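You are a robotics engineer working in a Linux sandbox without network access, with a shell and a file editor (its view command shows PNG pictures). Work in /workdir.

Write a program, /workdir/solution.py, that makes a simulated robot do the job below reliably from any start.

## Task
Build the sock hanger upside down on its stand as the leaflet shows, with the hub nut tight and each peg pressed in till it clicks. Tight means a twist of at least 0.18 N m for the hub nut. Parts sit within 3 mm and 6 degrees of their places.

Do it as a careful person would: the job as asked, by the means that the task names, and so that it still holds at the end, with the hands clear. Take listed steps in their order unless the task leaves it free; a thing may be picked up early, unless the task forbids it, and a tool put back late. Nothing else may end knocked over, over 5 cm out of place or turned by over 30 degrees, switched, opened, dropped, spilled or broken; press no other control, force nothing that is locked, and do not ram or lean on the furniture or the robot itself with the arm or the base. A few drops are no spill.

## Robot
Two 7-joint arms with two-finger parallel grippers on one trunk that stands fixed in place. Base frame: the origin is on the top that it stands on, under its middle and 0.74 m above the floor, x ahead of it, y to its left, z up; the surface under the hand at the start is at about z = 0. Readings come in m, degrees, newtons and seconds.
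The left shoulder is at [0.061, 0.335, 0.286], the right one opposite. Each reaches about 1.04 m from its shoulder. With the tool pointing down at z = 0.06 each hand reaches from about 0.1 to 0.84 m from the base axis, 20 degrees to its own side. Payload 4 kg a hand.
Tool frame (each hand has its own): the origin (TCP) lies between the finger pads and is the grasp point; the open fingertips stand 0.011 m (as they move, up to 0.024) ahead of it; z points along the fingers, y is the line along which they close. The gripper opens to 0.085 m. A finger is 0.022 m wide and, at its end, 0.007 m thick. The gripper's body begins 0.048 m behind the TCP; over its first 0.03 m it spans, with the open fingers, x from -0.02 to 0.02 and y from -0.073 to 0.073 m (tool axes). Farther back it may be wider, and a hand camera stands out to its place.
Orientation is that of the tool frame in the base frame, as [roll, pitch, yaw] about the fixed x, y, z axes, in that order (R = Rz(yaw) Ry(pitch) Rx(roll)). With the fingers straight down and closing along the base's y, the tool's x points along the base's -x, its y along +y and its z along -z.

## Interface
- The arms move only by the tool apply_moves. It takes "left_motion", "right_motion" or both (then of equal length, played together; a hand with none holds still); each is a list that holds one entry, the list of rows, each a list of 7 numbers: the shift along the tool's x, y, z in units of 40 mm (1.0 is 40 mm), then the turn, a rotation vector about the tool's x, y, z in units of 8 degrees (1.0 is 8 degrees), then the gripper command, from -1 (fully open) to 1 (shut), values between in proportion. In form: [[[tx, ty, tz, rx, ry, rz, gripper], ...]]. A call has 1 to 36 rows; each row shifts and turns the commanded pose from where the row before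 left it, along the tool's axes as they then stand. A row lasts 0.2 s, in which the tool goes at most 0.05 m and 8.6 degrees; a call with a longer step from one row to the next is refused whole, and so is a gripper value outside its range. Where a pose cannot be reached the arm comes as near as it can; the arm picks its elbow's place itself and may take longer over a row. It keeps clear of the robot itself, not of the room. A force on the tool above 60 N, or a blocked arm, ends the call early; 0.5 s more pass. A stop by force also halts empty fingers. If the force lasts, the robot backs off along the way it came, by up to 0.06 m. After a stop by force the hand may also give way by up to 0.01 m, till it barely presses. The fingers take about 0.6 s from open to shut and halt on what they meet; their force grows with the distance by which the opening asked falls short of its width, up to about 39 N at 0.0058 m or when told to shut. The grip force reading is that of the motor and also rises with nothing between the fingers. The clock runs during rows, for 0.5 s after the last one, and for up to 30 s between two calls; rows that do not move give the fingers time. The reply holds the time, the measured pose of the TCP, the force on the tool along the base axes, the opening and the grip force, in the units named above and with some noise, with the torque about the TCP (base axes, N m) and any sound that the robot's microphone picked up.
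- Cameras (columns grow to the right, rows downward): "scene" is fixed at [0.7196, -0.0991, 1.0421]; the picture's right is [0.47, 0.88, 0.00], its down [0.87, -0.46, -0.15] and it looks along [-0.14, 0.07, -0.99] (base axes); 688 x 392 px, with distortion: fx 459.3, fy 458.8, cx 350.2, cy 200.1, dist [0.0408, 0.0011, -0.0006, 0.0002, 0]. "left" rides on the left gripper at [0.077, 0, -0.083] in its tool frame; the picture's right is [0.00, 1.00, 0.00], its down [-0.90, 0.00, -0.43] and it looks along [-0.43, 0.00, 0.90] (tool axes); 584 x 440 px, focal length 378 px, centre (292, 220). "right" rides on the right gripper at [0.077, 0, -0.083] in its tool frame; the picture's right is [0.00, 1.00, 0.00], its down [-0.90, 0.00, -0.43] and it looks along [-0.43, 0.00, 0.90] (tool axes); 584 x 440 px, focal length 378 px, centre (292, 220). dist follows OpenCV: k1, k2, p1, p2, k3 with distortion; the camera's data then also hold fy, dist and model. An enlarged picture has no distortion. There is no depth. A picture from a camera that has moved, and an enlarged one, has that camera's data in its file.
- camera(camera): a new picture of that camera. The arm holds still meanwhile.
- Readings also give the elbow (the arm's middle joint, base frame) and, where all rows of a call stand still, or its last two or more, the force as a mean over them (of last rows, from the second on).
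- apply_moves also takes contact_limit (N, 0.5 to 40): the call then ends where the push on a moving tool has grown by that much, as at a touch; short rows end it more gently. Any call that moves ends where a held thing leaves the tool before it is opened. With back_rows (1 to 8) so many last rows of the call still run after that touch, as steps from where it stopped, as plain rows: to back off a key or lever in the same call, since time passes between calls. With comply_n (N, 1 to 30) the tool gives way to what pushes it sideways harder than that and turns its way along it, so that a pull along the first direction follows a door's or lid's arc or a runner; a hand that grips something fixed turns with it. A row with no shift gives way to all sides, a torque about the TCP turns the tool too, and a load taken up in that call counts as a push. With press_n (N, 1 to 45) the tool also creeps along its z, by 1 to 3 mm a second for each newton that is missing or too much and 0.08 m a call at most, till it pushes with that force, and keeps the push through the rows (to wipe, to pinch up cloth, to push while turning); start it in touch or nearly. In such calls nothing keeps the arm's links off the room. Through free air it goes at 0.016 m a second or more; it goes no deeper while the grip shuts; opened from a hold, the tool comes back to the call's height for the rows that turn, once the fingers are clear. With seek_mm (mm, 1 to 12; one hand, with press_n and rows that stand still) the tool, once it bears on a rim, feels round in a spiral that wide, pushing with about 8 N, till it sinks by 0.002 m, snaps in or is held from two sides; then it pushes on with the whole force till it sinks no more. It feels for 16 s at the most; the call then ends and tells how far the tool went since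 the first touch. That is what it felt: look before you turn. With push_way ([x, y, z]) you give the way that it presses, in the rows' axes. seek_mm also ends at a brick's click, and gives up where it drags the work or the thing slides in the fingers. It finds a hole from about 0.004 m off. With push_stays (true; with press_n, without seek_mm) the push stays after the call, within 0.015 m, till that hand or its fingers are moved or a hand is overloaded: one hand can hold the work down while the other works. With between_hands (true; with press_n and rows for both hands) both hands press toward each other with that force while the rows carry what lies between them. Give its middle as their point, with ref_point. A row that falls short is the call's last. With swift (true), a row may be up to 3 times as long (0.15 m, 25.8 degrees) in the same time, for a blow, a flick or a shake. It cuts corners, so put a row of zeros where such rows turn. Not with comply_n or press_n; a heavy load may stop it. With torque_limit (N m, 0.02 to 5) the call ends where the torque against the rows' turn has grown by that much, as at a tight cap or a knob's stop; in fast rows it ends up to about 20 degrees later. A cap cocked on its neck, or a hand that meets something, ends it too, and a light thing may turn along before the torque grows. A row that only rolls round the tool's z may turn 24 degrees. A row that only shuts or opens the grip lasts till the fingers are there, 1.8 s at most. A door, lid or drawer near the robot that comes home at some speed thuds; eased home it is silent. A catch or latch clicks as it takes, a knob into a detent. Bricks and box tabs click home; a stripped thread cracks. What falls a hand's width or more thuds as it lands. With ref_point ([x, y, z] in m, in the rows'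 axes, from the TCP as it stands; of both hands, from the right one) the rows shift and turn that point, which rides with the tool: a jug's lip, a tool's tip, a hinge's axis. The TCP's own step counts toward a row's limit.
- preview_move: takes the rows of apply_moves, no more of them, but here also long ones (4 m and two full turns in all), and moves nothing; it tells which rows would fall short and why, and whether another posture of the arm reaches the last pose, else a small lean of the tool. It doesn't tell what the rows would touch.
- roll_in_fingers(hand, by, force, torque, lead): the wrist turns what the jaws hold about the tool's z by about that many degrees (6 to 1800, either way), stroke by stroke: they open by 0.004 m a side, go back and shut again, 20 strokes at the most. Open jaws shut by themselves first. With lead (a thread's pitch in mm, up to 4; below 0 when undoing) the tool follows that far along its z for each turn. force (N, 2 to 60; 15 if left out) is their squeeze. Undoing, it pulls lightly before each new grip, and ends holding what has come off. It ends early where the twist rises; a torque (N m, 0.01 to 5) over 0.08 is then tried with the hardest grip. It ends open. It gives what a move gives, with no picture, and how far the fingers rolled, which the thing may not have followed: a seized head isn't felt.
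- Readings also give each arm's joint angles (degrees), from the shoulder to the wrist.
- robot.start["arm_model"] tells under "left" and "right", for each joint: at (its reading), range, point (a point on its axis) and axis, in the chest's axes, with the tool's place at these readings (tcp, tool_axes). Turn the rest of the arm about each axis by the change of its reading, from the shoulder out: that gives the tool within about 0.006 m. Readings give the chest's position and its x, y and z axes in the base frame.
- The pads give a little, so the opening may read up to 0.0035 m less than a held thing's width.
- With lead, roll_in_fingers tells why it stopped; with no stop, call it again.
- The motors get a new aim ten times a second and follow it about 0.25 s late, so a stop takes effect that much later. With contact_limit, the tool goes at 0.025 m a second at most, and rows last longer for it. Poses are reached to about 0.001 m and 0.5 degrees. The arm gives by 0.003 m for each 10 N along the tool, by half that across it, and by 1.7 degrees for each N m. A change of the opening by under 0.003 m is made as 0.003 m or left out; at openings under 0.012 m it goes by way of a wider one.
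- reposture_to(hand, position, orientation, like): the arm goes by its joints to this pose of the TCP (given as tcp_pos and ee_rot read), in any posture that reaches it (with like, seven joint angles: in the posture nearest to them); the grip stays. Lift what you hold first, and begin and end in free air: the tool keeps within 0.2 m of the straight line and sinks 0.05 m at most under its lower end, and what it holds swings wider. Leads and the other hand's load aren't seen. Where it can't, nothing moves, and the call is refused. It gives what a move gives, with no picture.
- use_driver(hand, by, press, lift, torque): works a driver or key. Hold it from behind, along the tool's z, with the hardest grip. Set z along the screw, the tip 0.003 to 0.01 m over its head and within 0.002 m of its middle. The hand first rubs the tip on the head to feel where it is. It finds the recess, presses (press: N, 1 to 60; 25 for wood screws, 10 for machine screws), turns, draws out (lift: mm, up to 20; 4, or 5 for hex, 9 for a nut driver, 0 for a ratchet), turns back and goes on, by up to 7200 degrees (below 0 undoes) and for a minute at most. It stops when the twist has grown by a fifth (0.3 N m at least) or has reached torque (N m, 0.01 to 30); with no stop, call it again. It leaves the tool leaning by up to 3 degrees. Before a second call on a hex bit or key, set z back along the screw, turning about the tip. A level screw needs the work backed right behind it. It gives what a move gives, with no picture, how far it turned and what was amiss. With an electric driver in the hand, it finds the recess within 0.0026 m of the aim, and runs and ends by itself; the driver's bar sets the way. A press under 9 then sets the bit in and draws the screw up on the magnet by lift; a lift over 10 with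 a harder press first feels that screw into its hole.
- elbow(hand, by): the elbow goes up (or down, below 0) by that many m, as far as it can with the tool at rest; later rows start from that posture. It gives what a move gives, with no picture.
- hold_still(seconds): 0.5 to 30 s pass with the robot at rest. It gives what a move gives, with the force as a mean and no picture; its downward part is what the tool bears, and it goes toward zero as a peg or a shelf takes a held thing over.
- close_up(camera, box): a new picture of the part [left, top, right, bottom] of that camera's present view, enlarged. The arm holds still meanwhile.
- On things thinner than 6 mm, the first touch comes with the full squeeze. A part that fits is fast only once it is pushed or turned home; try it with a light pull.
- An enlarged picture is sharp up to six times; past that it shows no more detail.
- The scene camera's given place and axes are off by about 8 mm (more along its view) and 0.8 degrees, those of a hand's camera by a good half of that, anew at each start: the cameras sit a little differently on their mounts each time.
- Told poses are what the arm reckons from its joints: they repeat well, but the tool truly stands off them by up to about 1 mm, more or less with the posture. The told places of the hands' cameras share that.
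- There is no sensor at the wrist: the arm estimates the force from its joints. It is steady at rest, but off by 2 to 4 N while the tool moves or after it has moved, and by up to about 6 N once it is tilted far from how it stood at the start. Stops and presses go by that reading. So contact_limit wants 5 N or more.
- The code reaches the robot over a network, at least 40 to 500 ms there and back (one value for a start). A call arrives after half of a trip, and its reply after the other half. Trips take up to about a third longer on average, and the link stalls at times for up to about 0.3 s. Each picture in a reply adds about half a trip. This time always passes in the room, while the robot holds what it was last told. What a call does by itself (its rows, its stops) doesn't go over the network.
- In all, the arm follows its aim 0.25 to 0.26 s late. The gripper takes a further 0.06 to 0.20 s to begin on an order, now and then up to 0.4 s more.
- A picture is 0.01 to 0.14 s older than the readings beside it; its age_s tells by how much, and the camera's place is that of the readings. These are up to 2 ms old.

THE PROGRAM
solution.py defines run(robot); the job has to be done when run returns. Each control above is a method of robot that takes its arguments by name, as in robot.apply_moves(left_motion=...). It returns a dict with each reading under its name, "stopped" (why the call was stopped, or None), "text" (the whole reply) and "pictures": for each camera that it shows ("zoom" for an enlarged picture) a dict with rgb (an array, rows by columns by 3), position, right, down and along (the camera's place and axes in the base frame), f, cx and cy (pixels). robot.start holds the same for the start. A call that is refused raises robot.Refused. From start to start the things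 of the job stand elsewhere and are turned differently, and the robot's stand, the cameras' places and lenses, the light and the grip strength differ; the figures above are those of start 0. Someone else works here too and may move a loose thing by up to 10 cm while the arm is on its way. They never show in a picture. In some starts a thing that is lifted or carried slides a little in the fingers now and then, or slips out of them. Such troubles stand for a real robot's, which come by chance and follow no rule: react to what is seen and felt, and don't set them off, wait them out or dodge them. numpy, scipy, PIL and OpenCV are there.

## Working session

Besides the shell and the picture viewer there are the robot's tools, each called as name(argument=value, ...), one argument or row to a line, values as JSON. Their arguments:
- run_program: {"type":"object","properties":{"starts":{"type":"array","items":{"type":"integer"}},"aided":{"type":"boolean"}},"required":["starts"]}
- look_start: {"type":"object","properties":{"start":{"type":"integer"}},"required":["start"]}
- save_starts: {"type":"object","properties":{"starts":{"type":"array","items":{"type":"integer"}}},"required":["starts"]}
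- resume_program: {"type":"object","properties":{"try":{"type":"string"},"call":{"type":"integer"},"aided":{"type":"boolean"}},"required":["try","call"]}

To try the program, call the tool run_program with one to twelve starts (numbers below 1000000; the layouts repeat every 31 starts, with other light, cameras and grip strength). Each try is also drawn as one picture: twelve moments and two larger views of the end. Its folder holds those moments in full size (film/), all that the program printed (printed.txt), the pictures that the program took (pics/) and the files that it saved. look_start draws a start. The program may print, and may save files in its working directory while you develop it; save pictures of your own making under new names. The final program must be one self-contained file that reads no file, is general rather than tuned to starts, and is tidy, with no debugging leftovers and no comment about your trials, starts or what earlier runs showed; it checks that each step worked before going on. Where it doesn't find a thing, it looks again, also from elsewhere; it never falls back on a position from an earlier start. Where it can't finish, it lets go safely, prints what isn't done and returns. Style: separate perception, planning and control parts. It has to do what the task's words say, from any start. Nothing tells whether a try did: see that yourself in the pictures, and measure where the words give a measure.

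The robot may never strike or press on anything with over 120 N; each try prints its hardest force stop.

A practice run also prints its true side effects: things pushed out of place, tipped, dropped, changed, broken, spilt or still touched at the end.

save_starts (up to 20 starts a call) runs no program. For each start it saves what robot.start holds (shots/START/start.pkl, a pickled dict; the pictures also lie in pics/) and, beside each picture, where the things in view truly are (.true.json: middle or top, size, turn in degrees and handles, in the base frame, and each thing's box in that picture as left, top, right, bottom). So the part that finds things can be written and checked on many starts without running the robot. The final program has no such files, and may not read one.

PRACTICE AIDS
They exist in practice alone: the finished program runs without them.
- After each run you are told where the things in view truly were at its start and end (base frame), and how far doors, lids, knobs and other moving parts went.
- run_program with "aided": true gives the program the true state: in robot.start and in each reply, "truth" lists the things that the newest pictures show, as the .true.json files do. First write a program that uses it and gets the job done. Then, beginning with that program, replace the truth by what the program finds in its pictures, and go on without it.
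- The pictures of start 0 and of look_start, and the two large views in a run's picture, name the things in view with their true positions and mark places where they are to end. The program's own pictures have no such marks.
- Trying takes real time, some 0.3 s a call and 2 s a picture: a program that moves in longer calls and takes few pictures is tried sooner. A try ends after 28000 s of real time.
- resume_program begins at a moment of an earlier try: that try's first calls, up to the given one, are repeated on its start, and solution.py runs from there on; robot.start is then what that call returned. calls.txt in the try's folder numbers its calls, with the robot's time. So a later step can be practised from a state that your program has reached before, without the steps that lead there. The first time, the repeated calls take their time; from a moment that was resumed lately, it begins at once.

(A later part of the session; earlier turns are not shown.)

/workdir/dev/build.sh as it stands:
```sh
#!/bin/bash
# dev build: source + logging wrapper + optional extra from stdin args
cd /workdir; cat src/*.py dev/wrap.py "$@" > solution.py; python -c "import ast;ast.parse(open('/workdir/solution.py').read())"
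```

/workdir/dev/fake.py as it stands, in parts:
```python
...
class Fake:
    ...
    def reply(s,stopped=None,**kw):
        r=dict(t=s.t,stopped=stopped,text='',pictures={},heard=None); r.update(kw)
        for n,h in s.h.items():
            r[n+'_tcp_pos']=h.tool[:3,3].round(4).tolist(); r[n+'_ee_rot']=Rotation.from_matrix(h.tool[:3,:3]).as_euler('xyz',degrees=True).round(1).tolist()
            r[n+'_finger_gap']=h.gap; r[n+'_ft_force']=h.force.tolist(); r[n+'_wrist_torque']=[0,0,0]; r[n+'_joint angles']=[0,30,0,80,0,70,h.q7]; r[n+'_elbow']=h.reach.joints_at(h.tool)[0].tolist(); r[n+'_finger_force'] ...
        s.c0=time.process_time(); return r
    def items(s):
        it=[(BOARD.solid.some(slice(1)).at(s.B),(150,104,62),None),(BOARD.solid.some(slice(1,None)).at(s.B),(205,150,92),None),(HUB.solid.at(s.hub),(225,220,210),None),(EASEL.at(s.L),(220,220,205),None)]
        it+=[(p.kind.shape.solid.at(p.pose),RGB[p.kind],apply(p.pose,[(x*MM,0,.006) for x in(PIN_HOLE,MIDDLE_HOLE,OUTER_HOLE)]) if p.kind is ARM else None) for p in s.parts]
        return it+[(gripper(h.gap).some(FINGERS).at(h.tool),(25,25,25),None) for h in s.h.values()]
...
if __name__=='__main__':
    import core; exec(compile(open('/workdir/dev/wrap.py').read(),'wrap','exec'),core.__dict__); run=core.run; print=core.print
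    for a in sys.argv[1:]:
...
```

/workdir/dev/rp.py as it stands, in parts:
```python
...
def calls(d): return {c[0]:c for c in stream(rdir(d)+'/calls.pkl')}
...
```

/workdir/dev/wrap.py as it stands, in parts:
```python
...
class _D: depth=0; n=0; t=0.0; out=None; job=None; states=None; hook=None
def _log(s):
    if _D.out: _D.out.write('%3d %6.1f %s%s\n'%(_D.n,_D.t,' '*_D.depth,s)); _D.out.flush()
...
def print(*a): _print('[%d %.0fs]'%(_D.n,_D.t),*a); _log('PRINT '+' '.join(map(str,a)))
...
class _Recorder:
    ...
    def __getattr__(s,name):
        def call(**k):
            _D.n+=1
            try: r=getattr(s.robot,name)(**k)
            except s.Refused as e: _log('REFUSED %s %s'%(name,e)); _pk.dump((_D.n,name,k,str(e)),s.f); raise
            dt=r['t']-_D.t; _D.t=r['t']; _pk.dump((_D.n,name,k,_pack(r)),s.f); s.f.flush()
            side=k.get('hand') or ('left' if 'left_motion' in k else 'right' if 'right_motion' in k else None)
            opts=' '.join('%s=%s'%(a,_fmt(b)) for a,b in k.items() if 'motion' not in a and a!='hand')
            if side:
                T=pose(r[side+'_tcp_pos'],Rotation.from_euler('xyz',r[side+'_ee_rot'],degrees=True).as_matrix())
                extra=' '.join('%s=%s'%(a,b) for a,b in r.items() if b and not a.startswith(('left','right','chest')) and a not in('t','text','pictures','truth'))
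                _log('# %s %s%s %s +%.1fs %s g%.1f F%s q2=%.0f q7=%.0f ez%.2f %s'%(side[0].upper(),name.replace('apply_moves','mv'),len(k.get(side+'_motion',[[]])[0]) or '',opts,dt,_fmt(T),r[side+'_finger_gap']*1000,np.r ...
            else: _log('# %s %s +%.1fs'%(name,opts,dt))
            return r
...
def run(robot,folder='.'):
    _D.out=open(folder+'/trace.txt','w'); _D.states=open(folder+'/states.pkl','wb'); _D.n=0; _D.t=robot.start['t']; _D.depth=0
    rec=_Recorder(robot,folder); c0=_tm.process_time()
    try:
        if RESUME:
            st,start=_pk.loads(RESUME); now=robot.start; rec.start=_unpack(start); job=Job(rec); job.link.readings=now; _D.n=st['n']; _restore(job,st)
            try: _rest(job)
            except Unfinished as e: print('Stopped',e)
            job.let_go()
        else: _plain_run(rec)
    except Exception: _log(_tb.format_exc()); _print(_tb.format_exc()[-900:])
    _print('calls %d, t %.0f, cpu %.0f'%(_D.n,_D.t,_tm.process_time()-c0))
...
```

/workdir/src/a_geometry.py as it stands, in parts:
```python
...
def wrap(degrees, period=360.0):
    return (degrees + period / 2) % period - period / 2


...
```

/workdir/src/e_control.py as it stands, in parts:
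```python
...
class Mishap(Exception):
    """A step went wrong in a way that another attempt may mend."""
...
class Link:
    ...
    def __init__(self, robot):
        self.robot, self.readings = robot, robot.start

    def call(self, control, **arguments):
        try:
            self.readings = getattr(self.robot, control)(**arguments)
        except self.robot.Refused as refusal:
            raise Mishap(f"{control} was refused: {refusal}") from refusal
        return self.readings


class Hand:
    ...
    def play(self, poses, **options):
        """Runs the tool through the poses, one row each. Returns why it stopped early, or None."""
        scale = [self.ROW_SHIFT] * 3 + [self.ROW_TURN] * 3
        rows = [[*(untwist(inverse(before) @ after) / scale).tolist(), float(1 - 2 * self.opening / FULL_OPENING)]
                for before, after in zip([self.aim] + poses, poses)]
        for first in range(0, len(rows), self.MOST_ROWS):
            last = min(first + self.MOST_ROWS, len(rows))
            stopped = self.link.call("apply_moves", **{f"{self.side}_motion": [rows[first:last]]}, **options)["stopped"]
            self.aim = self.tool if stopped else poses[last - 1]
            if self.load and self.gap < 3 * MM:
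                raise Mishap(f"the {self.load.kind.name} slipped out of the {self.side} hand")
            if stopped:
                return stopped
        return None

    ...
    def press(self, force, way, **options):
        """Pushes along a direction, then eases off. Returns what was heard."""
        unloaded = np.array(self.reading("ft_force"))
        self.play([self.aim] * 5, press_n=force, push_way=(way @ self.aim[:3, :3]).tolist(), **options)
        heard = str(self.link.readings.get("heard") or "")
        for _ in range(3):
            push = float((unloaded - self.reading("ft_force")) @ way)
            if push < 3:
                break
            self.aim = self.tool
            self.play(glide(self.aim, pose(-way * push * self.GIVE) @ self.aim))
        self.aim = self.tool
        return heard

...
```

run_program(
  starts=[0,1,3,5,9,11],
)

```text
start 0: the program ran to its end; ended at 12 s after 5 calls; force stops 0; side effects: none; picture: runs/010_start0/film.png
truly, at the start (base frame, m): hanger arm middle [0.545, -0.253, 0.018], turned 148.0 degrees; hanger arm middle [0.696, -0.295, 0.006], turned 90.0 degrees; hanger arm middle [0.518, -0.334, 0.018], turned 3.0 degrees; hanger arm middle [0.393, -0.223, 0.018], turned 177.0 degrees; swivel peg middle [0.36, 0.069, 0.019], turned -81.0 degrees; swivel peg middle [0.66, -0.051, 0.019], turned 19.0 degrees; swivel peg middle [0.645, 0.133, 0.019], turned -51.0 degrees; swivel peg middle [0.432, -0.066, 0.019], turned 123.0 degrees; swivel peg middle [0.529, -0.036, 0.019], turned 40.0 degrees; swivel peg middle [0.519, 0.234, 0.019], turned 173.0 degrees; swivel peg middle [0.555, 0.194, 0.019], turned -135.0 degrees; swivel peg middle [0.371, 0.168, 0.019], turned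 178.0 degrees; hub nut middle [0.658, -0.16, 0.023], turned -112.0 degrees; hanger hub middle [0.505, -0.11, 0.055], turned 135.0 degrees; hanger work board middle [0.505, -0.11, 0.038], turned 90.0 degrees; sock hanger leaflet middle [0.176, -0.018, 0.133], turned 91.0 degrees
truly, at the end (base frame, m): hanger arm middle [0.545, -0.253, 0.018], turned 148.0 degrees; hanger arm middle [0.696, -0.295, 0.006], turned 90.0 degrees; hanger arm middle [0.518, -0.334, 0.018], turned 3.0 degrees; hanger arm middle [0.393, -0.223, 0.018], turned 177.0 degrees; swivel peg middle [0.36, 0.069, 0.019], turned -81.0 degrees; swivel peg middle [0.66, -0.051, 0.019], turned 19.0 degrees; swivel peg middle [0.645, 0.133, 0.019], turned -51.0 degrees; swivel peg middle [0.432, -0.066, 0.019], turned 123.0 degrees; swivel peg middle [0.529, -0.036, 0.019], turned 40.0 degrees; swivel peg middle [0.519, 0.234, 0.019], turned 173.0 degrees; swivel peg middle [0.555, 0.194, 0.019], turned -135.0 degrees; swivel peg middle [0.371, 0.168, 0.019], turned 178.0 degrees; hub nut middle [0.658, -0.16, 0.023], turned -112.0 degrees; hanger hub middle [0.505, -0.11, 0.055], turned 135.0 degrees
d
    self.persist(self.find_the_bench)
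    ~~~~~~~~~~~~^^^^^^^^^^^^^^^^^^^^^
  File "solution.py", line 1990, in _persist_logged
    return _persist(self,step,*a,**k)
  File "solution.py", line 1328, in persist
    return step(*arguments)
  File "solution.py", line 1936, in g
    try: r=f(*a,**k)
           ~^^^^^^^^
  File "solution.py", line 1394, in find_the_bench
    view = self.scene_view()
  File "solution.py", line 1391, in scene_view
    return View(self.link.call("camera", camera="scene")["pictures"]["scene"])
                ~~~~~~~~~~~~~~^^^^^^^^^^^^^^^^^^^^^^^^^^
  File "solution.py", line 1131, in call
    self.readings = getattr(self.robot, control)(**arguments)
                    ~~~~~~~~~~~~~~~~~~~~~~~~~~~~^^^^^^^^^^^^^
  File "solution.py", line 1967, in call
    dt=r['t']-_D.t; _D.t=r['t']; _pk.dump((_D.n,name,k,_pack(r)),s.f); s.f.flush()
       ~^^^^^
KeyError: 't'

calls 5, t 12, cpu 0

start 1: the program ran to its end; ended at 5 s after 3 calls; force stops 0; side effects: none; picture: runs/010_start1/film.png
truly, at the start (base frame, m): hanger arm middle [0.613, -0.28, 0.018], turned -45.0 degrees; hanger arm middle [0.541, -0.194, 0.018], turned -174.0 degrees; hanger arm middle [0.487, -0.315, 0.018], turned 85.0 degrees; hanger arm middle [0.349, -0.192, 0.018], turned -79.0 degrees; swivel peg middle [0.654, 0.303, 0.019], turned -166.0 degrees; swivel peg middle [0.525, 0.213, 0.019], turned 2.0 degrees; swivel peg middle [0.625, -0.067, 0.019], turned -111.0 degrees; swivel peg middle [0.539, 0.068, 0.019], turned 19.0 degrees; swivel peg middle [0.436, 0.116, 0.019], turned -23.0 degrees; swivel peg middle [0.427, 0.31, 0.019], turned -116.0 degrees; swivel peg middle [0.541, 0.139, 0.019], turned -11.0 degrees; swivel peg middle [0.305, 0.272, 0.007], turned -56.0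 degrees; hub nut middle [0.681, 0.15, 0.019], turned 6.0 degrees; sock hanger leaflet middle [0.206, -0.04, 0.133], turned 88.0 degrees; hanger hub middle [0.505, -0.01, 0.055], turned 135.0 degrees; hanger work board middle [0.505, -0.01, 0.038], turned 90.0 degrees
truly, at the end (base frame, m): hanger arm middle [0.613, -0.28, 0.018], turned -45.0 degrees; hanger arm middle [0.541, -0.194, 0.018], turned -174.0 degrees; hanger arm middle [0.487, -0.315, 0.018], turned 85.0 degrees; hanger arm middle [0.349, -0.192, 0.018], turned -79.0 degrees; swivel peg middle [0.654, 0.303, 0.019], turned -166.0 degrees; swivel peg middle [0.525, 0.213, 0.019], turned 2.0 degrees; swivel peg middle [0.625, -0.067, 0.019], turned -111.0 degrees; swivel peg middle [0.539, 0.068, 0.019], turned 19.0 degrees; swivel peg middle [0.436, 0.116, 0.019], turned -23.0 degrees; swivel peg middle [0.427, 0.31, 0.019], turned -116.0 degrees; swivel peg middle [0.541, 0.139, 0.019], turned -11.0 degrees; swivel peg middle [0.305, 0.272, 0.007], turned -56.0 degrees; hub nut middle [0.681, 0.15, 0.019], turned 6.0 degrees
d
    self.persist(self.find_the_bench)
    ~~~~~~~~~~~~^^^^^^^^^^^^^^^^^^^^^
  File "solution.py", line 1990, in _persist_logged
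    return _persist(self,step,*a,**k)
  File "solution.py", line 1328, in persist
    return step(*arguments)
  File "solution.py", line 1936, in g
    try: r=f(*a,**k)
           ~^^^^^^^^
  File "solution.py", line 1394, in find_the_bench
    view = self.scene_view()
  File "solution.py", line 1391, in scene_view
    return View(self.link.call("camera", camera="scene")["pictures"]["scene"])
                ~~~~~~~~~~~~~~^^^^^^^^^^^^^^^^^^^^^^^^^^
  File "solution.py", line 1131, in call
    self.readings = getattr(self.robot, control)(**arguments)
                    ~~~~~~~~~~~~~~~~~~~~~~~~~~~~^^^^^^^^^^^^^
  File "solution.py", line 1967, in call
    dt=r['t']-_D.t; _D.t=r['t']; _pk.dump((_D.n,name,k,_pack(r)),s.f); s.f.flush()
       ~^^^^^
KeyError: 't'

calls 3, t 5, cpu 0

start 3: the program ran to its end; ended at 6 s after 3 calls; force stops 0; side effects: none; picture: runs/010_start3/film.png
truly, at the start (base frame, m): hanger arm middle [0.609, -0.171, 0.018], turned -92.0 degrees; hanger arm middle [0.665, -0.145, 0.018], turned 106.0 degrees; hanger arm middle [0.489, -0.186, 0.018], turned -142.0 degrees; hanger arm middle [0.376, -0.194, 0.018], turned 115.0 degrees; swivel peg middle [0.607, 0.293, 0.019], turned 145.0 degrees; swivel peg middle [0.556, 0.299, 0.019], turned -32.0 degrees; swivel peg middle [0.564, 0.139, 0.019], turned -178.0 degrees; swivel peg middle [0.352, 0.158, 0.019], turned 90.0 degrees; swivel peg middle [0.638, 0.234, 0.019], turned 102.0 degrees; swivel peg middle [0.483, 0.276, 0.019], turned -176.0 degrees; swivel peg middle [0.609, 0.084, 0.019], turned 125.0 degrees; swivel peg middle [0.373, 0.305, 0.019], turned -126.0 degrees; hub nut middle [0.622, -0.282, 0.023], turned 176.0 degrees; sock hanger leaflet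 middle [0.194, 0.063, 0.133], turned 93.0 degrees; hanger hub middle [0.505, -0.01, 0.055], turned 135.0 degrees; hanger work board middle [0.505, -0.01, 0.038], turned 90.0 degrees
truly, at the end (base frame, m): hanger arm middle [0.609, -0.171, 0.018], turned -92.0 degrees; hanger arm middle [0.665, -0.145, 0.018], turned 106.0 degrees; hanger arm middle [0.489, -0.186, 0.018], turned -142.0 degrees; hanger arm middle [0.376, -0.194, 0.018], turned 115.0 degrees; swivel peg middle [0.607, 0.293, 0.019], turned 145.0 degrees; swivel peg middle [0.556, 0.299, 0.019], turned -32.0 degrees; swivel peg middle [0.564, 0.139, 0.019], turned -178.0 degrees; swivel peg middle [0.352, 0.158, 0.019], turned 90.0 degrees; swivel peg middle [0.638, 0.234, 0.019], turned 102.0 degrees; swivel peg middle [0.483, 0.276, 0.019], turned -176.0 degrees; swivel peg middle [0.609, 0.084, 0.019], turned 125.0 degrees; swivel peg middle [0.373, 0.305, 0.019], turned -126.0 degrees; hub nut middle [0.622, -0.282, 0.023], turned 176.0 degrees
d
    self.persist(self.find_the_bench)
    ~~~~~~~~~~~~^^^^^^^^^^^^^^^^^^^^^
  File "solution.py", line 1990, in _persist_logged
    return _persist(self,step,*a,**k)
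  File "solution.py", line 1328, in persist
    return step(*arguments)
  File "solution.py", line 1936, in g
    try: r=f(*a,**k)
           ~^^^^^^^^
  File "solution.py", line 1394, in find_the_bench
    view = self.scene_view()
  File "solution.py", line 1391, in scene_view
    return View(self.link.call("camera", camera="scene")["pictures"]["scene"])
                ~~~~~~~~~~~~~~^^^^^^^^^^^^^^^^^^^^^^^^^^
  File "solution.py", line 1131, in call
    self.readings = getattr(self.robot, control)(**arguments)
                    ~~~~~~~~~~~~~~~~~~~~~~~~~~~~^^^^^^^^^^^^^
  File "solution.py", line 1967, in call
    dt=r['t']-_D.t; _D.t=r['t']; _pk.dump((_D.n,name,k,_pack(r)),s.f); s.f.flush()
       ~^^^^^
KeyError: 't'

calls 3, t 5, cpu 0

start 5: the program ran to its end; ended at 5 s after 3 calls; force stops 0; side effects: none; picture: runs/010_start5/film.png
truly, at the start (base frame, m): hanger arm middle [0.616, -0.299, 0.018], turned -125.0 degrees; hanger arm middle [0.646, -0.12, 0.018], turned -84.0 degrees; hanger arm middle [0.43, -0.298, 0.018], turned -89.0 degrees; hanger arm middle [0.491, -0.137, 0.018], turned 74.0 degrees; swivel peg middle [0.355, 0.17, 0.019], turned 85.0 degrees; swivel peg middle [0.61, 0.267, 0.019], turned -166.0 degrees; swivel peg middle [0.651, 0.148, 0.019], turned -64.0 degrees; swivel peg middle [0.49, 0.203, 0.019], turned 11.0 degrees; swivel peg middle [0.581, 0.113, 0.019], turned -40.0 degrees; swivel peg middle [0.315, 0.255, 0.007], turned 134.0 degrees; swivel peg middle [0.422, -0.065, 0.019], turned -130.0 degrees; swivel peg middle [0.514, 0.275, 0.019], turned 166.0 degrees; hub nut middle [0.408, 0.113, 0.023], turned -173.0 degrees; hanger hub middle [0.505, -0.01, 0.055], turned 135.0 degrees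; hanger work board middle [0.505, -0.01, 0.038], turned 90.0 degrees; sock hanger leaflet middle [0.192, -0.031, 0.133], turned 96.0 degrees
truly, at the end (base frame, m): hanger arm middle [0.616, -0.299, 0.018], turned -125.0 degrees; hanger arm middle [0.646, -0.12, 0.018], turned -84.0 degrees; hanger arm middle [0.43, -0.298, 0.018], turned -89.0 degrees; hanger arm middle [0.491, -0.137, 0.018], turned 74.0 degrees; swivel peg middle [0.355, 0.17, 0.019], turned 85.0 degrees; swivel peg middle [0.61, 0.267, 0.019], turned -166.0 degrees; swivel peg middle [0.651, 0.148, 0.019], turned -64.0 degrees; swivel peg middle [0.49, 0.203, 0.019], turned 11.0 degrees; swivel peg middle [0.581, 0.113, 0.019], turned -40.0 degrees; swivel peg middle [0.315, 0.255, 0.007], turned 134.0 degrees; swivel peg middle [0.422, -0.065, 0.019], turned -130.0 degrees; swivel peg middle [0.514, 0.275, 0.019], turned 166.0 degrees; hub nut middle [0.408, 0.113, 0.023], turned -173.0 degrees
d
    self.persist(self.find_the_bench)
    ~~~~~~~~~~~~^^^^^^^^^^^^^^^^^^^^^
  File "solution.py", line 1990, in _persist_logged
    return _persist(self,step,*a,**k)
  File "solution.py", line 1328, in persist
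    return step(*arguments)
  File "solution.py", line 1936, in g
    try: r=f(*a,**k)
           ~^^^^^^^^
  File "solution.py", line 1394, in find_the_bench
    view = self.scene_view()
  File "solution.py", line 1391, in scene_view
    return View(self.link.call("camera", camera="scene")["pictures"]["scene"])
                ~~~~~~~~~~~~~~^^^^^^^^^^^^^^^^^^^^^^^^^^
  File "solution.py", line 1131, in call
    self.readings = getattr(self.robot, control)(**arguments)
                    ~~~~~~~~~~~~~~~~~~~~~~~~~~~~^^^^^^^^^^^^^
  File "solution.py", line 1967, in call
    dt=r['t']-_D.t; _D.t=r['t']; _pk.dump((_D.n,name,k,_pack(r)),s.f); s.f.flush()
       ~^^^^^
KeyError: 't'

calls 3, t 5, cpu 0

start 9: the program ran to its end; ended at 5 s after 3 calls; force stops 0; side effects: none; picture: runs/010_start9/film.png
truly, at the start (base frame, m): hanger arm middle [0.618, -0.117, 0.018], turned 101.0 degrees; hanger arm middle [0.401, -0.249, 0.018], turned -110.0 degrees; hanger arm middle [0.508, -0.147, 0.018], turned -74.0 degrees; hanger arm middle [0.383, -0.113, 0.018], turned 167.0 degrees; swivel peg middle [0.611, 0.141, 0.019], turned -147.0 degrees; swivel peg middle [0.646, 0.297, 0.019], turned 134.0 degrees; swivel peg middle [0.569, 0.273, 0.019], turned 159.0 degrees; swivel peg middle [0.564, -0.093, 0.019], turned -50.0 degrees; swivel peg middle [0.355, 0.226, 0.019], turned -98.0 degrees; swivel peg middle [0.489, 0.315, 0.019], turned 89.0 degrees; swivel peg middle [0.524, 0.27, 0.019], turned -21.0 degrees; swivel peg middle [0.405, 0.309, 0.019], turned -115.0 degrees; hub nut middle [0.642, 0.058, 0.023], turned 103.0 degrees; hanger hub middle [0.505, -0.01, 0.055], turned 135.0 degrees; sock hanger leaflet middle [0.186,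 0.04, 0.133], turned 86.0 degrees; hanger work board middle [0.505, -0.01, 0.038], turned 90.0 degrees
truly, at the end (base frame, m): hanger arm middle [0.618, -0.117, 0.018], turned 101.0 degrees; hanger arm middle [0.401, -0.249, 0.018], turned -110.0 degrees; hanger arm middle [0.508, -0.147, 0.018], turned -74.0 degrees; hanger arm middle [0.383, -0.113, 0.018], turned 167.0 degrees; swivel peg middle [0.611, 0.141, 0.019], turned -147.0 degrees; swivel peg middle [0.646, 0.297, 0.019], turned 134.0 degrees; swivel peg middle [0.569, 0.273, 0.019], turned 159.0 degrees; swivel peg middle [0.564, -0.093, 0.019], turned -50.0 degrees; swivel peg middle [0.355, 0.226, 0.019], turned -98.0 degrees; swivel peg middle [0.489, 0.315, 0.019], turned 89.0 degrees; swivel peg middle [0.524, 0.27, 0.019], turned -21.0 degrees; swivel peg middle [0.405, 0.309, 0.019], turned -115.0 degrees; hub nut middle [0.642, 0.058, 0.023], turned 103.0 degrees
d
    self.persist(self.find_the_bench)
    ~~~~~~~~~~~~^^^^^^^^^^^^^^^^^^^^^
  File "solution.py", line 1990, in _persist_logged
    return _persist(self,step,*a,**k)
  File "solution.py", line 1328, in persist
    return step(*arguments)
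  File "solution.py", line 1936, in g
    try: r=f(*a,**k)
           ~^^^^^^^^
  File "solution.py", line 1394, in find_the_bench
    view = self.scene_view()
  File "solution.py", line 1391, in scene_view
    return View(self.link.call("camera", camera="scene")["pictures"]["scene"])
                ~~~~~~~~~~~~~~^^^^^^^^^^^^^^^^^^^^^^^^^^
  File "solution.py", line 1131, in call
    self.readings = getattr(self.robot, control)(**arguments)
                    ~~~~~~~~~~~~~~~~~~~~~~~~~~~~^^^^^^^^^^^^^
  File "solution.py", line 1967, in call
    dt=r['t']-_D.t; _D.t=r['t']; _pk.dump((_D.n,name,k,_pack(r)),s.f); s.f.flush()
       ~^^^^^
KeyError: 't'

calls 3, t 5, cpu 0

start 11: the program ran to its end; ended at 5 s after 3 calls; force stops 0; side effects: none; picture: runs/010_start11/film.png
truly, at the start (base frame, m): hanger arm middle [0.585, -0.164, 0.018], turned -117.0 degrees; hanger arm middle [0.589, -0.317, 0.018], turned -99.0 degrees; hanger arm middle [0.5, -0.138, 0.018], turned -66.0 degrees; hanger arm middle [0.375, -0.284, 0.018], turned -148.0 degrees; swivel peg middle [0.427, 0.039, 0.019], turned -39.0 degrees; swivel peg middle [0.627, 0.284, 0.019], turned -13.0 degrees; swivel peg middle [0.475, 0.126, 0.019], turned -128.0 degrees; swivel peg middle [0.63, 0.321, 0.019], turned 52.0 degrees; swivel peg middle [0.407, 0.149, 0.019], turned 9.0 degrees; swivel peg middle [0.446, 0.288, 0.019], turned 135.0 degrees; swivel peg middle [0.453, 0.075, 0.019], turned -44.0 degrees; swivel peg middle [0.477, 0.312, 0.019], turned -15.0 degrees; hub nut middle [0.632, 0.102, 0.023], turned 146.0 degrees; sock hanger leaflet middle [0.218, -0.006, 0.133], turned 90.0 degrees; hanger hub middle [0.505, -0.01, 0.055], turned 135.0 degrees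; hanger work board middle [0.505, -0.01, 0.038], turned 90.0 degrees
truly, at the end (base frame, m): hanger arm middle [0.585, -0.164, 0.018], turned -117.0 degrees; hanger arm middle [0.589, -0.317, 0.018], turned -99.0 degrees; hanger arm middle [0.5, -0.138, 0.018], turned -66.0 degrees; hanger arm middle [0.375, -0.284, 0.018], turned -148.0 degrees; swivel peg middle [0.427, 0.039, 0.019], turned -39.0 degrees; swivel peg middle [0.627, 0.284, 0.019], turned -13.0 degrees; swivel peg middle [0.475, 0.126, 0.019], turned -128.0 degrees; swivel peg middle [0.63, 0.321, 0.019], turned 52.0 degrees; swivel peg middle [0.407, 0.149, 0.019], turned 9.0 degrees; swivel peg middle [0.446, 0.288, 0.019], turned 135.0 degrees; swivel peg middle [0.453, 0.075, 0.019], turned -44.0 degrees; swivel peg middle [0.477, 0.312, 0.019], turned -15.0 degrees; hub nut middle [0.632, 0.102, 0.023], turned 146.0 degrees
d
    self.persist(self.find_the_bench)
    ~~~~~~~~~~~~^^^^^^^^^^^^^^^^^^^^^
  File "solution.py", line 1990, in _persist_logged
    return _persist(self,step,*a,**k)
  File "solution.py", line 1328, in persist
    return step(*arguments)
  File "solution.py", line 1936, in g
    try: r=f(*a,**k)
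           ~^^^^^^^^
  File "solution.py", line 1394, in find_the_bench
    view = self.scene_view()
  File "solution.py", line 1391, in scene_view
    return View(self.link.call("camera", camera="scene")["pictures"]["scene"])
                ~~~~~~~~~~~~~~^^^^^^^^^^^^^^^^^^^^^^^^^^
  File "solution.py", line 1131, in call
    self.readings = getattr(self.robot, control)(**arguments)
                    ~~~~~~~~~~~~~~~~~~~~~~~~~~~~^^^^^^^^^^^^^
  File "solution.py", line 1967, in call
    dt=r['t']-_D.t; _D.t=r['t']; _pk.dump((_D.n,name,k,_pack(r)),s.f); s.f.flush()
       ~^^^^^
KeyError: 't'

calls 3, t 5, cpu 0
```

```bash
cd /workdir && dev/tr 010_start0 0 5 220 | head; python - <<'EOF'
s=open('src/e_control.py').read()
s=s.replace('''        self.robot, self.readings = robot, robot.start

    def call(self, control, **arguments):
        try:
            self.readings = getattr(self.robot, control)(**arguments)
        except self.robot.Refused as refusal:
            raise Mishap(f"{control} was refused: {refusal}") from refusal
        return self.readings
''','''        self.robot, self.readings, self.sounds = robot, dict(robot.start), ""

    def call(self, control, **arguments):
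        try:
            reply = getattr(self.robot, control)(**arguments)
        except self.robot.Refused as refusal:
            raise Mishap(f"{control} was refused: {refusal}") from refusal
        self.readings.update(reply)
        self.sounds += str(reply.get("heard") or "")
        return reply
''')
s=s.replace('''        self.play([self.aim] * 5, press_n=force, push_way=(way @ self.aim[:3, :3]).tolist(), **options)
        heard = str(self.link.readings.get("heard") or "")
''','''        self.link.sounds = ""
        self.play([self.aim] * 5, press_n=force, push_way=(way @ self.aim[:3, :3]).tolist(), **options)
''').replace('''        self.aim = self.tool
        return heard
''','''        self.aim = self.tool
        return "snap" in self.link.sounds or "click" in self.link.sounds
''').replace("Returns what was heard.","Returns whether something was heard to click home.")
open('src/e_control.py','w').write(s)
s=open('dev/wrap.py').read()
s=s.replace("dt=r['t']-_D.t; _D.t=r['t'];","dt=r.get('t',_D.t)-_D.t; _D.t+=dt;").replace("job.link.readings=now","job.link.readings.update(now)")
s=s.replace("else: _log('# %s %s +%.1fs'%(name,opts,dt))","else: _log('# %s %s'%(name,opts))")
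open('dev/wrap.py','w').write(s)
s=open('dev/fake.py').read()
s=s.replace("        s.c0=time.process_time(); return r\n","        s.c0=time.process_time(); return {k:r[k] for k in('stopped','text','pictures')} if r['pictures'] else r\n")
open('dev/fake.py','w').write(s)
EOF
cd dev; python - <<'EOF'
from rp import *
C=calls('010_start0'); r=C[2][3]; print({k:v for k,v in r.items() if k!='pictures'}, list(r['pictures']))
EOF
timeout 20 python fake.py 3 | head -5; ./build.sh
```

```text
 0 0.0 find_the_bench ()
 1 2.4 # L mv9 +2.4s <379.7 400.3 329.7 y-120.1 t0> g85.0 F[0, -2, 0] q2=3 q7=133 ez0.71 
 2 4.8 # R mv9 +2.4s <379.9 -399.6 330.1 y120.2 t0> g85.0 F[-1, 0, 0] q2=-25 q7=102 ez0.67 
 3 5.8 # R mv2 +1.0s <379.5 -400.1 359.6 y120.2 t0> g85.0 F[0, 2, 0] q2=-24 q7=104 ez0.67 
 4 11.6 # R reposture_to position=(0.38, -0.4, 0.36) orientation=(-180, 0, 120) like=(0, 30, -20, 80, 0, 70, 133) +5.8s <380.2 -399.7 360.0 y120.1 t0> g85.0 F[0, -1, 0] q2=2 q7=133 ez0.71 
 5 11.6 Traceback (most recent call last):
{'stopped': None, 'text': "t: 4.8\nleft_tcp_pos: [0.3797, 0.4003, 0.3297]\nleft_ee_rot: [-179.8, -0.1, -120.2]\nleft_ft_force: [0.3, -1.5, 0.6]\nleft_wrist_torque: [0.26, 0.01, 0.08]\nleft_finger_gap: 0.085\nleft_finger_force: 0.0\nleft_joint angles: [-18.6, 2.9, -6.1, 99.4, 0.1, 77.7, 132.7]\nleft_elbow: [0.0779, 0.3419, 0.706]\nright_tcp_pos: [0.3799, -0.3996, 0.3301]\nright_ee_rot: [179.7, 0.1, 120.2]\nright_ft_force: [-1.2, 0.4, -0.2]\nright_wrist_torque: [-0.15, -0.11, 0.08]\nright_finger_gap: 0.085\nright_finger_force: 0.1\nright_joint angles: [93.8, -24.9, 79.9, 101.3, 24.7, 83.7, 102.5]\nright_elbow: [0.082, -0.501, 0.67]\nright joints allow a turn about the tool's z of: [310.0, -110.0]\nchest position: [-0.0002, 0.0, 0.2858]\nchest axes: [[1.0, 0.0, 0.0], [0.0,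 1.0, 0.0], [0.0, 0.0, 1.0]]", 't': 4.8, 'left_tcp_pos': [0.3797, 0.4003, 0.3297], 'left_ee_rot': [-179.8, -0.1, -120.2], 'left_ft_force': [0.3, -1.5, 0.6], 'left_wrist_torque': [0.26, 0.01, 0.08], 'left_finger_gap': 0.085, 'left_finger_force': 0.0, 'left_joint angles': [-18.6, 2.9, -6.1, 99.4, 0.1, 77.7, 132.7], 'left_elbow': [0.0779, 0.3419, 0.706], 'right_tcp_pos': [0.3799, -0.3996, 0.3301], 'right_ee_rot': [179.7, 0.1, 120.2], 'right_ft_force': [-1.2, 0.4, -0.2], 'right_wrist_torque': [-0.15, -0.11, 0.08], 'right_finger_gap': 0.085, 'right_finger_force': 0.1, 'right_joint angles': [93.8, -24.9, 79.9, 101.3, 24.7, 83.7, 102.5], 'right_elbow': [0.082, -0.501, 0.67], "right joints allow a turn about the tool's z of": [310.0, -110.0], 'chest position': [-0.0002, 0.0, 0.2858], 'chest axes': [[1.0, 0.0, 0.0], [0.0, 1.0, 0.0], [0.0, 0.0, 1.0]]} []
```

```bash
cd /workdir && sed -i 's/^PARKING = .*/PARKING = (0.45, 0.42, 0.33)/' src/f_job.py && dev/build.sh
```

```text
(no output)
```

run_program(
  starts=[1,3,5,11],
)

```text
start 1: the program ran to its end; ended at 846 s after 427 calls; force stops 0; side effects: none; picture: runs/011_start1/film.png
truly, at the start (base frame, m): hanger arm middle [0.613, -0.28, 0.018], turned -45.0 degrees; hanger arm middle [0.541, -0.194, 0.018], turned -174.0 degrees; hanger arm middle [0.487, -0.315, 0.018], turned 85.0 degrees; hanger arm middle [0.349, -0.192, 0.018], turned -79.0 degrees; swivel peg middle [0.654, 0.303, 0.019], turned -166.0 degrees; swivel peg middle [0.525, 0.213, 0.019], turned 2.0 degrees; swivel peg middle [0.625, -0.067, 0.019], turned -111.0 degrees; swivel peg middle [0.539, 0.068, 0.019], turned 19.0 degrees; swivel peg middle [0.436, 0.116, 0.019], turned -23.0 degrees; swivel peg middle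 [0.427, 0.31, 0.019], turned -116.0 degrees; swivel peg middle [0.541, 0.139, 0.019], turned -11.0 degrees; swivel peg middle [0.305, 0.272, 0.007], turned -56.0 degrees; hub nut middle [0.681, 0.15, 0.019], turned 6.0 degrees; sock hanger leaflet middle [0.206, -0.04, 0.133], turned 88.0 degrees; hanger hub middle [0.505, -0.01, 0.055], turned 135.0 degrees; hanger work board middle [0.505, -0.01, 0.038], turned 90.0 degrees
truly, at the end (base frame, m): hanger arm middle [0.456, -0.062, 0.082], turned -133.0 degrees; hanger arm middle [0.457, 0.042, 0.082], turned 132.0 degrees; hanger arm middle [0.554, -0.064, 0.082], turned -47.0 degrees; hanger arm middle [0.557, 0.038, 0.082], turned 44.0 degrees; swivel peg middle [0.556, 0.036, 0.113], turned -135.0 degrees; swivel peg middle [0.526, 0.212, 0.019], turned 2.0 degrees; swivel peg middle [0.552, -0.062, 0.113], turned -47.0 degrees; swivel peg middle [0.507, 0.107, 0.019], turned -140.0 degrees; swivel peg middle [0.461, 0.038, 0.113], turned 131.0 degrees; swivel peg middle [0.427, 0.309, 0.019], turned -117.0 degrees; swivel peg middle [0.459, -0.06, 0.113], turned -139.0 degrees; swivel peg middle [0.305, 0.272, 0.007], turned -56.0 degrees; hub nut middle [0.505, -0.011, 0.098], turned -92.0 degrees
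[40 75s] Trying again: the fingers missed the red peg.
[55 102s] Trying again: the red peg slipped out of the right hand.
[59 107s] Trying again: the red peg is not where it was seen.
[96 163s] Fitted arm 1 of 4.
[115 191s] Fitted arm 2 of 4.
[133 219s] Fitted arm 3 of 4.
[152 252s] Fitted arm 4 of 4.
[164 267s] Trying again: the hub nut needs another grip.
[189 350s] Fitted hub nut 1 of 1.
[206 471s] The hub nut is tight.
[255 557s] Fitted yellow peg 1 of 4.
[266 576s] Trying again: the yellow peg needs another grip.
[284 609s] Trying again: the yellow peg has slid too far to be passed over.
[328 681s] Fitted yellow peg 2 of 4.
[367 757s] Fitted yellow peg 3 of 4.
[402 825s] Fitted yellow peg 4 of 4.
[404 828s] Trying again: the arms were not made out.
[406 829s] Trying again: the arms were not made out.
[408 830s] Trying again: the arms were not made out.
[410 832s] Trying again: the arms were not made out.
[412 833s] Trying again: the arms were not made out.
[414 834s] Trying again: the arms were not made out.
[416 836s] Trying again: the arms were not made out.
[418 837s] Trying again: the arms were not made out.
[420 838s] Trying again: the arms were not made out.
[422 839s] Trying again: the arms were not made out.
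[424 841s] Trying again: the arms were not made out.
[426 842s] Trying again: the arms were not made out.
[426 842s] Stopped because the arms were not made out. Not done: fit 4 x red peg.
calls 427, t 846, cpu 54

start 3: the program ran to its end; ended at 1090 s after 487 calls; force stops 0; side effects: none; picture: runs/011_start3/film.png
truly, at the start (base frame, m): hanger arm middle [0.609, -0.171, 0.018], turned -92.0 degrees; hanger arm middle [0.665, -0.145, 0.018], turned 106.0 degrees; hanger arm middle [0.489, -0.186, 0.018], turned -142.0 degrees; hanger arm middle [0.376, -0.194, 0.018], turned 115.0 degrees; swivel peg middle [0.607, 0.293, 0.019], turned 145.0 degrees; swivel peg middle [0.556, 0.299, 0.019], turned -32.0 degrees; swivel peg middle [0.564, 0.139, 0.019], turned -178.0 degrees; swivel peg middle [0.352, 0.158, 0.019], turned 90.0 degrees; swivel peg middle [0.638, 0.234, 0.019], turned 102.0 degrees; swivel peg middle [0.483, 0.276, 0.019], turned -176.0 degrees; swivel peg middle [0.609, 0.084, 0.019], turned 125.0 degrees; swivel peg middle [0.373, 0.305, 0.019], turned -126.0 degrees; hub nut middle [0.622, -0.282, 0.023], turned 176.0 degrees; sock hanger leaflet middle [0.194, 0.063, 0.133], turned 93.0 degrees; hanger hub middle [0.505, -0.01, 0.055], turned 135.0 degrees; hanger work board middle [0.505, -0.01, 0.038], turned 90.0 degrees
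truly, at the end (base frame, m): hanger arm middle [0.513, -0.009, 0.1], turned 3.0 degrees; hanger arm middle [0.441, 0.059, 0.084], turned 93.0 degrees; hanger arm middle [0.446, -0.084, 0.084], turned -88.0 degrees; hanger arm middle [0.374, -0.015, 0.068], turned -177.0 degrees; swivel peg middle [0.41, -0.16, 0.02], turned -24.0 degrees; swivel peg middle [0.557, 0.299, 0.019], turned -32.0 degrees; swivel peg middle [0.371, -0.015, 0.098], turned -177.0 degrees; swivel peg middle [0.352, 0.158, 0.019], turned 90.0 degrees; swivel peg middle [0.498, -0.097, 0.02], turned 130.0 degrees; swivel peg middle [0.483, 0.276, 0.019], turned -176.0 degrees; swivel peg middle [0.459, -0.249, 0.019], turned 2.0 degrees; swivel peg middle [0.373, 0.305, 0.019], turned -126.0 degrees; hub nut middle [0.44, -0.013, 0.1], turned -160.0 degrees
[76 132s] Fitted arm 1 of 4.
[94 157s] Fitted arm 2 of 4.
[112 182s] Fitted arm 3 of 4.
[128 207s] Fitted arm 4 of 4.
[134 219s] Trying again: the hub nut is not where it was seen.
[154 294s] Fitted hub nut 1 of 1.
[181 451s] The hub nut is tight.
[238 578s] Trying again: the yellow peg does not go onto its seat.
[246 594s] Trying again: the yellow peg is not where it was seen.
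[276 653s] Fitted yellow peg 1 of 4.
[308 723s] Trying again: the arm was not made out.
[316 734s] Trying again: the yellow peg is not where it was seen.
[337 782s] Trying again: the arm was not made out.
[362 834s] Trying again: the arm was not made out.
[371 850s] Trying again: the yellow peg has moved.
[378 862s] Trying again: the right hand was held up.
[382 865s] Trying again: the yellow peg is not where it was seen.
[394 893s] Trying again: the fingers missed the yellow peg.
[416 938s] Trying again: the arm was not made out.
[438 983s] Trying again: the right hand missed the yellow peg.
[466 1040s] Trying again: the arm was not made out.
[481 1072s] Trying again: the yellow peg does not sit in the left hand as it should.
[481 1072s] Stopped because the yellow peg does not sit in the left hand as it should. Not done: fit 3 x yellow peg, fit 4 x red peg.
calls 487, t 1090, cpu 83

start 5: the program ran to its end; ended at 819 s after 433 calls; force stops 0; side effects: none; picture: runs/011_start5/film.png
truly, at the start (base frame, m): hanger arm middle [0.616, -0.299, 0.018], turned -125.0 degrees; hanger arm middle [0.646, -0.12, 0.018], turned -84.0 degrees; hanger arm middle [0.43, -0.298, 0.018], turned -89.0 degrees; hanger arm middle [0.491, -0.137, 0.018], turned 74.0 degrees; swivel peg middle [0.355, 0.17, 0.019], turned 85.0 degrees; swivel peg middle [0.61, 0.267, 0.019], turned -166.0 degrees; swivel peg middle [0.651, 0.148, 0.019], turned -64.0 degrees; swivel peg middle [0.49, 0.203, 0.019], turned 11.0 degrees; swivel peg middle [0.581, 0.113, 0.019], turned -40.0 degrees; swivel peg middle [0.315, 0.255, 0.007], turned 134.0 degrees; swivel peg middle [0.422, -0.065, 0.019], turned -130.0 degrees; swivel peg middle [0.514, 0.275, 0.019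], turned 166.0 degrees; hub nut middle [0.408, 0.113, 0.023], turned -173.0 degrees; hanger hub middle [0.505, -0.01, 0.055], turned 135.0 degrees; hanger work board middle [0.505, -0.01, 0.038], turned 90.0 degrees; sock hanger leaflet middle [0.192, -0.031, 0.133], turned 96.0 degrees
truly, at the end (base frame, m): hanger arm middle [0.555, 0.041, 0.082], turned 45.0 degrees; hanger arm middle [0.555, -0.061, 0.082], turned -45.0 degrees; hanger arm middle [0.454, -0.06, 0.082], turned -135.0 degrees; hanger arm middle [0.457, 0.044, 0.082], turned 131.0 degrees; swivel peg middle [0.406, -0.197, 0.046], turned -90.0 degrees; swivel peg middle [0.61, 0.267, 0.019], turned -166.0 degrees; swivel peg middle [0.459, 0.041, 0.113], turned 135.0 degrees; swivel peg middle [0.49, 0.203, 0.019], turned 11.0 degrees; swivel peg middle [0.553, -0.058, 0.113], turned 131.0 degrees; swivel peg middle [0.315, 0.255, 0.007], turned 134.0 degrees; swivel peg middle [0.457, -0.058, 0.113], turned -135.0 degrees; swivel peg middle [0.514, 0.275, 0.019], turned 166.0 degrees; hub nut middle [0.505, -0.01, 0.098], turned 89.0 degrees
[83 128s] Fitted arm 1 of 4.
[100 150s] Fitted arm 2 of 4.
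[118 169s] Fitted arm 3 of 4.
[136 192s] Fitted arm 4 of 4.
[156 264s] Fitted hub nut 1 of 1.
[173 383s] The hub nut is tight.
[212 449s] Fitted yellow peg 1 of 4.
[240 490s] Fitted yellow peg 2 of 4.
[261 524s] Trying again: the yellow peg has slid in the fingers.
[273 544s] Trying again: the yellow peg has moved.
[301 595s] Fitted yellow peg 3 of 4.
[316 611s] Trying again: the yellow peg is not where it was seen.
[321 621s] Trying again: the yellow peg is not where it was seen.
[336 647s] Trying again: the yellow peg is not where it was seen.
[340 655s] Trying again: the yellow peg is not where it was seen.
[349 672s] Trying again: the yellow peg is not where it was seen.
[356 683s] Trying again: the yellow peg is not where it was seen.
[367 700s] Trying again: the yellow peg is not where it was seen.
[374 714s] Trying again: the yellow peg is not where it was seen.
[384 731s] Trying again: the yellow peg is not where it was seen.
[394 749s] Trying again: the yellow peg is not where it was seen.
[409 776s] Trying again: the right hand finds no grasp on the yellow peg.
[432 817s] Trying again: the yellow peg has moved.
[432 817s] Stopped because the yellow peg has moved. Not done: fit 1 x yellow peg, fit 4 x red peg.
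calls 433, t 819, cpu 89

start 11: the program ran to its end; ended at 683 s after 301 calls; force stops 0; side effects: none; picture: runs/011_start11/film.png
truly, at the start (base frame, m): hanger arm middle [0.585, -0.164, 0.018], turned -117.0 degrees; hanger arm middle [0.589, -0.317, 0.018], turned -99.0 degrees; hanger arm middle [0.5, -0.138, 0.018], turned -66.0 degrees; hanger arm middle [0.375, -0.284, 0.018], turned -148.0 degrees; swivel peg middle [0.427, 0.039, 0.019], turned -39.0 degrees; swivel peg middle [0.627, 0.284, 0.019], turned -13.0 degrees; swivel peg middle [0.475, 0.126, 0.019], turned -128.0 degrees; swivel peg middle [0.63, 0.321, 0.019], turned 52.0 degrees; swivel peg middle [0.407, 0.149, 0.019], turned 9.0 degrees; swivel peg middle [0.446, 0.288, 0.019], turned 135.0 degrees; swivel peg middle [0.453, 0.075, 0.019], turned -44.0 degrees; swivel peg middle [0.477, 0.312, 0.019], turned -15.0 degrees; hub nut middle [0.632, 0.102, 0.023], turned 146.0 degrees; sock hanger leaflet middle [0.218, -0.006, 0.133], turned 90.0 degrees; hanger hub middle [0.505, -0.01, 0.055], turned 135.0 degrees; hanger work board middle [0.505, -0.01, 0.038], turned 90.0 degrees
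truly, at the end (base frame, m): hanger arm middle [0.459, -0.066, 0.082], turned -133.0 degrees; hanger arm middle [0.56, -0.063, 0.082], turned -43.0 degrees; hanger arm middle [0.455, 0.034, 0.082], turned 138.0 degrees; hanger arm middle [0.556, 0.038, 0.082], turned 48.0 degrees; swivel peg middle [0.486, -0.129, 0.046], turned 135.0 degrees; swivel peg middle [0.63, 0.28, 0.019], turned -13.0 degrees; swivel peg middle [0.478, 0.122, 0.019], turned -128.0 degrees; swivel peg middle [0.633, 0.317, 0.019], turned 52.0 degrees; swivel peg middle [0.41, 0.145, 0.019], turned 9.0 degrees; swivel peg middle [0.449, 0.284, 0.019], turned 135.0 degrees; swivel peg middle [0.425, -0.169, 0.046], turned -90.0 degrees; swivel peg middle [0.48, 0.308, 0.019], turned -15.0 degrees; hub nut middle [0.508, -0.014, 0.098], turned 22.0 degrees
[47 97s] Trying again: the yellow peg had to be drawn clear first.
[76 142s] Fitted arm 1 of 4.
[94 168s] Fitted arm 2 of 4.
[112 190s] Fitted arm 3 of 4.
[130 216s] Fitted arm 4 of 4.
[152 298s] Fitted hub nut 1 of 1.
[169 428s] The hub nut is tight.
[225 539s] Trying again: the yellow peg does not go onto its seat.
[232 548s] Trying again: the yellow peg is not where it was seen.
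[278 658s] Trying again: the yellow peg does not go onto its seat.
[284 669s] Trying again: the arms were not made out.
[286 670s] Trying again: the arms were not made out.
[288 672s] Trying again: the arms were not made out.
[290 673s] Trying again: the arms were not made out.
[292 674s] Trying again: the arms were not made out.
[294 676s] Trying again: the arms were not made out.
[296 677s] Trying again: the arms were not made out.
[298 678s] Trying again: the arms were not made out.
[300 680s] Trying again: the arms were not made out.
[300 680s] Stopped because the arms were not made out. Not done: fit 4 x yellow peg, fit 4 x red peg.
calls 301, t 683, cpu 32
```

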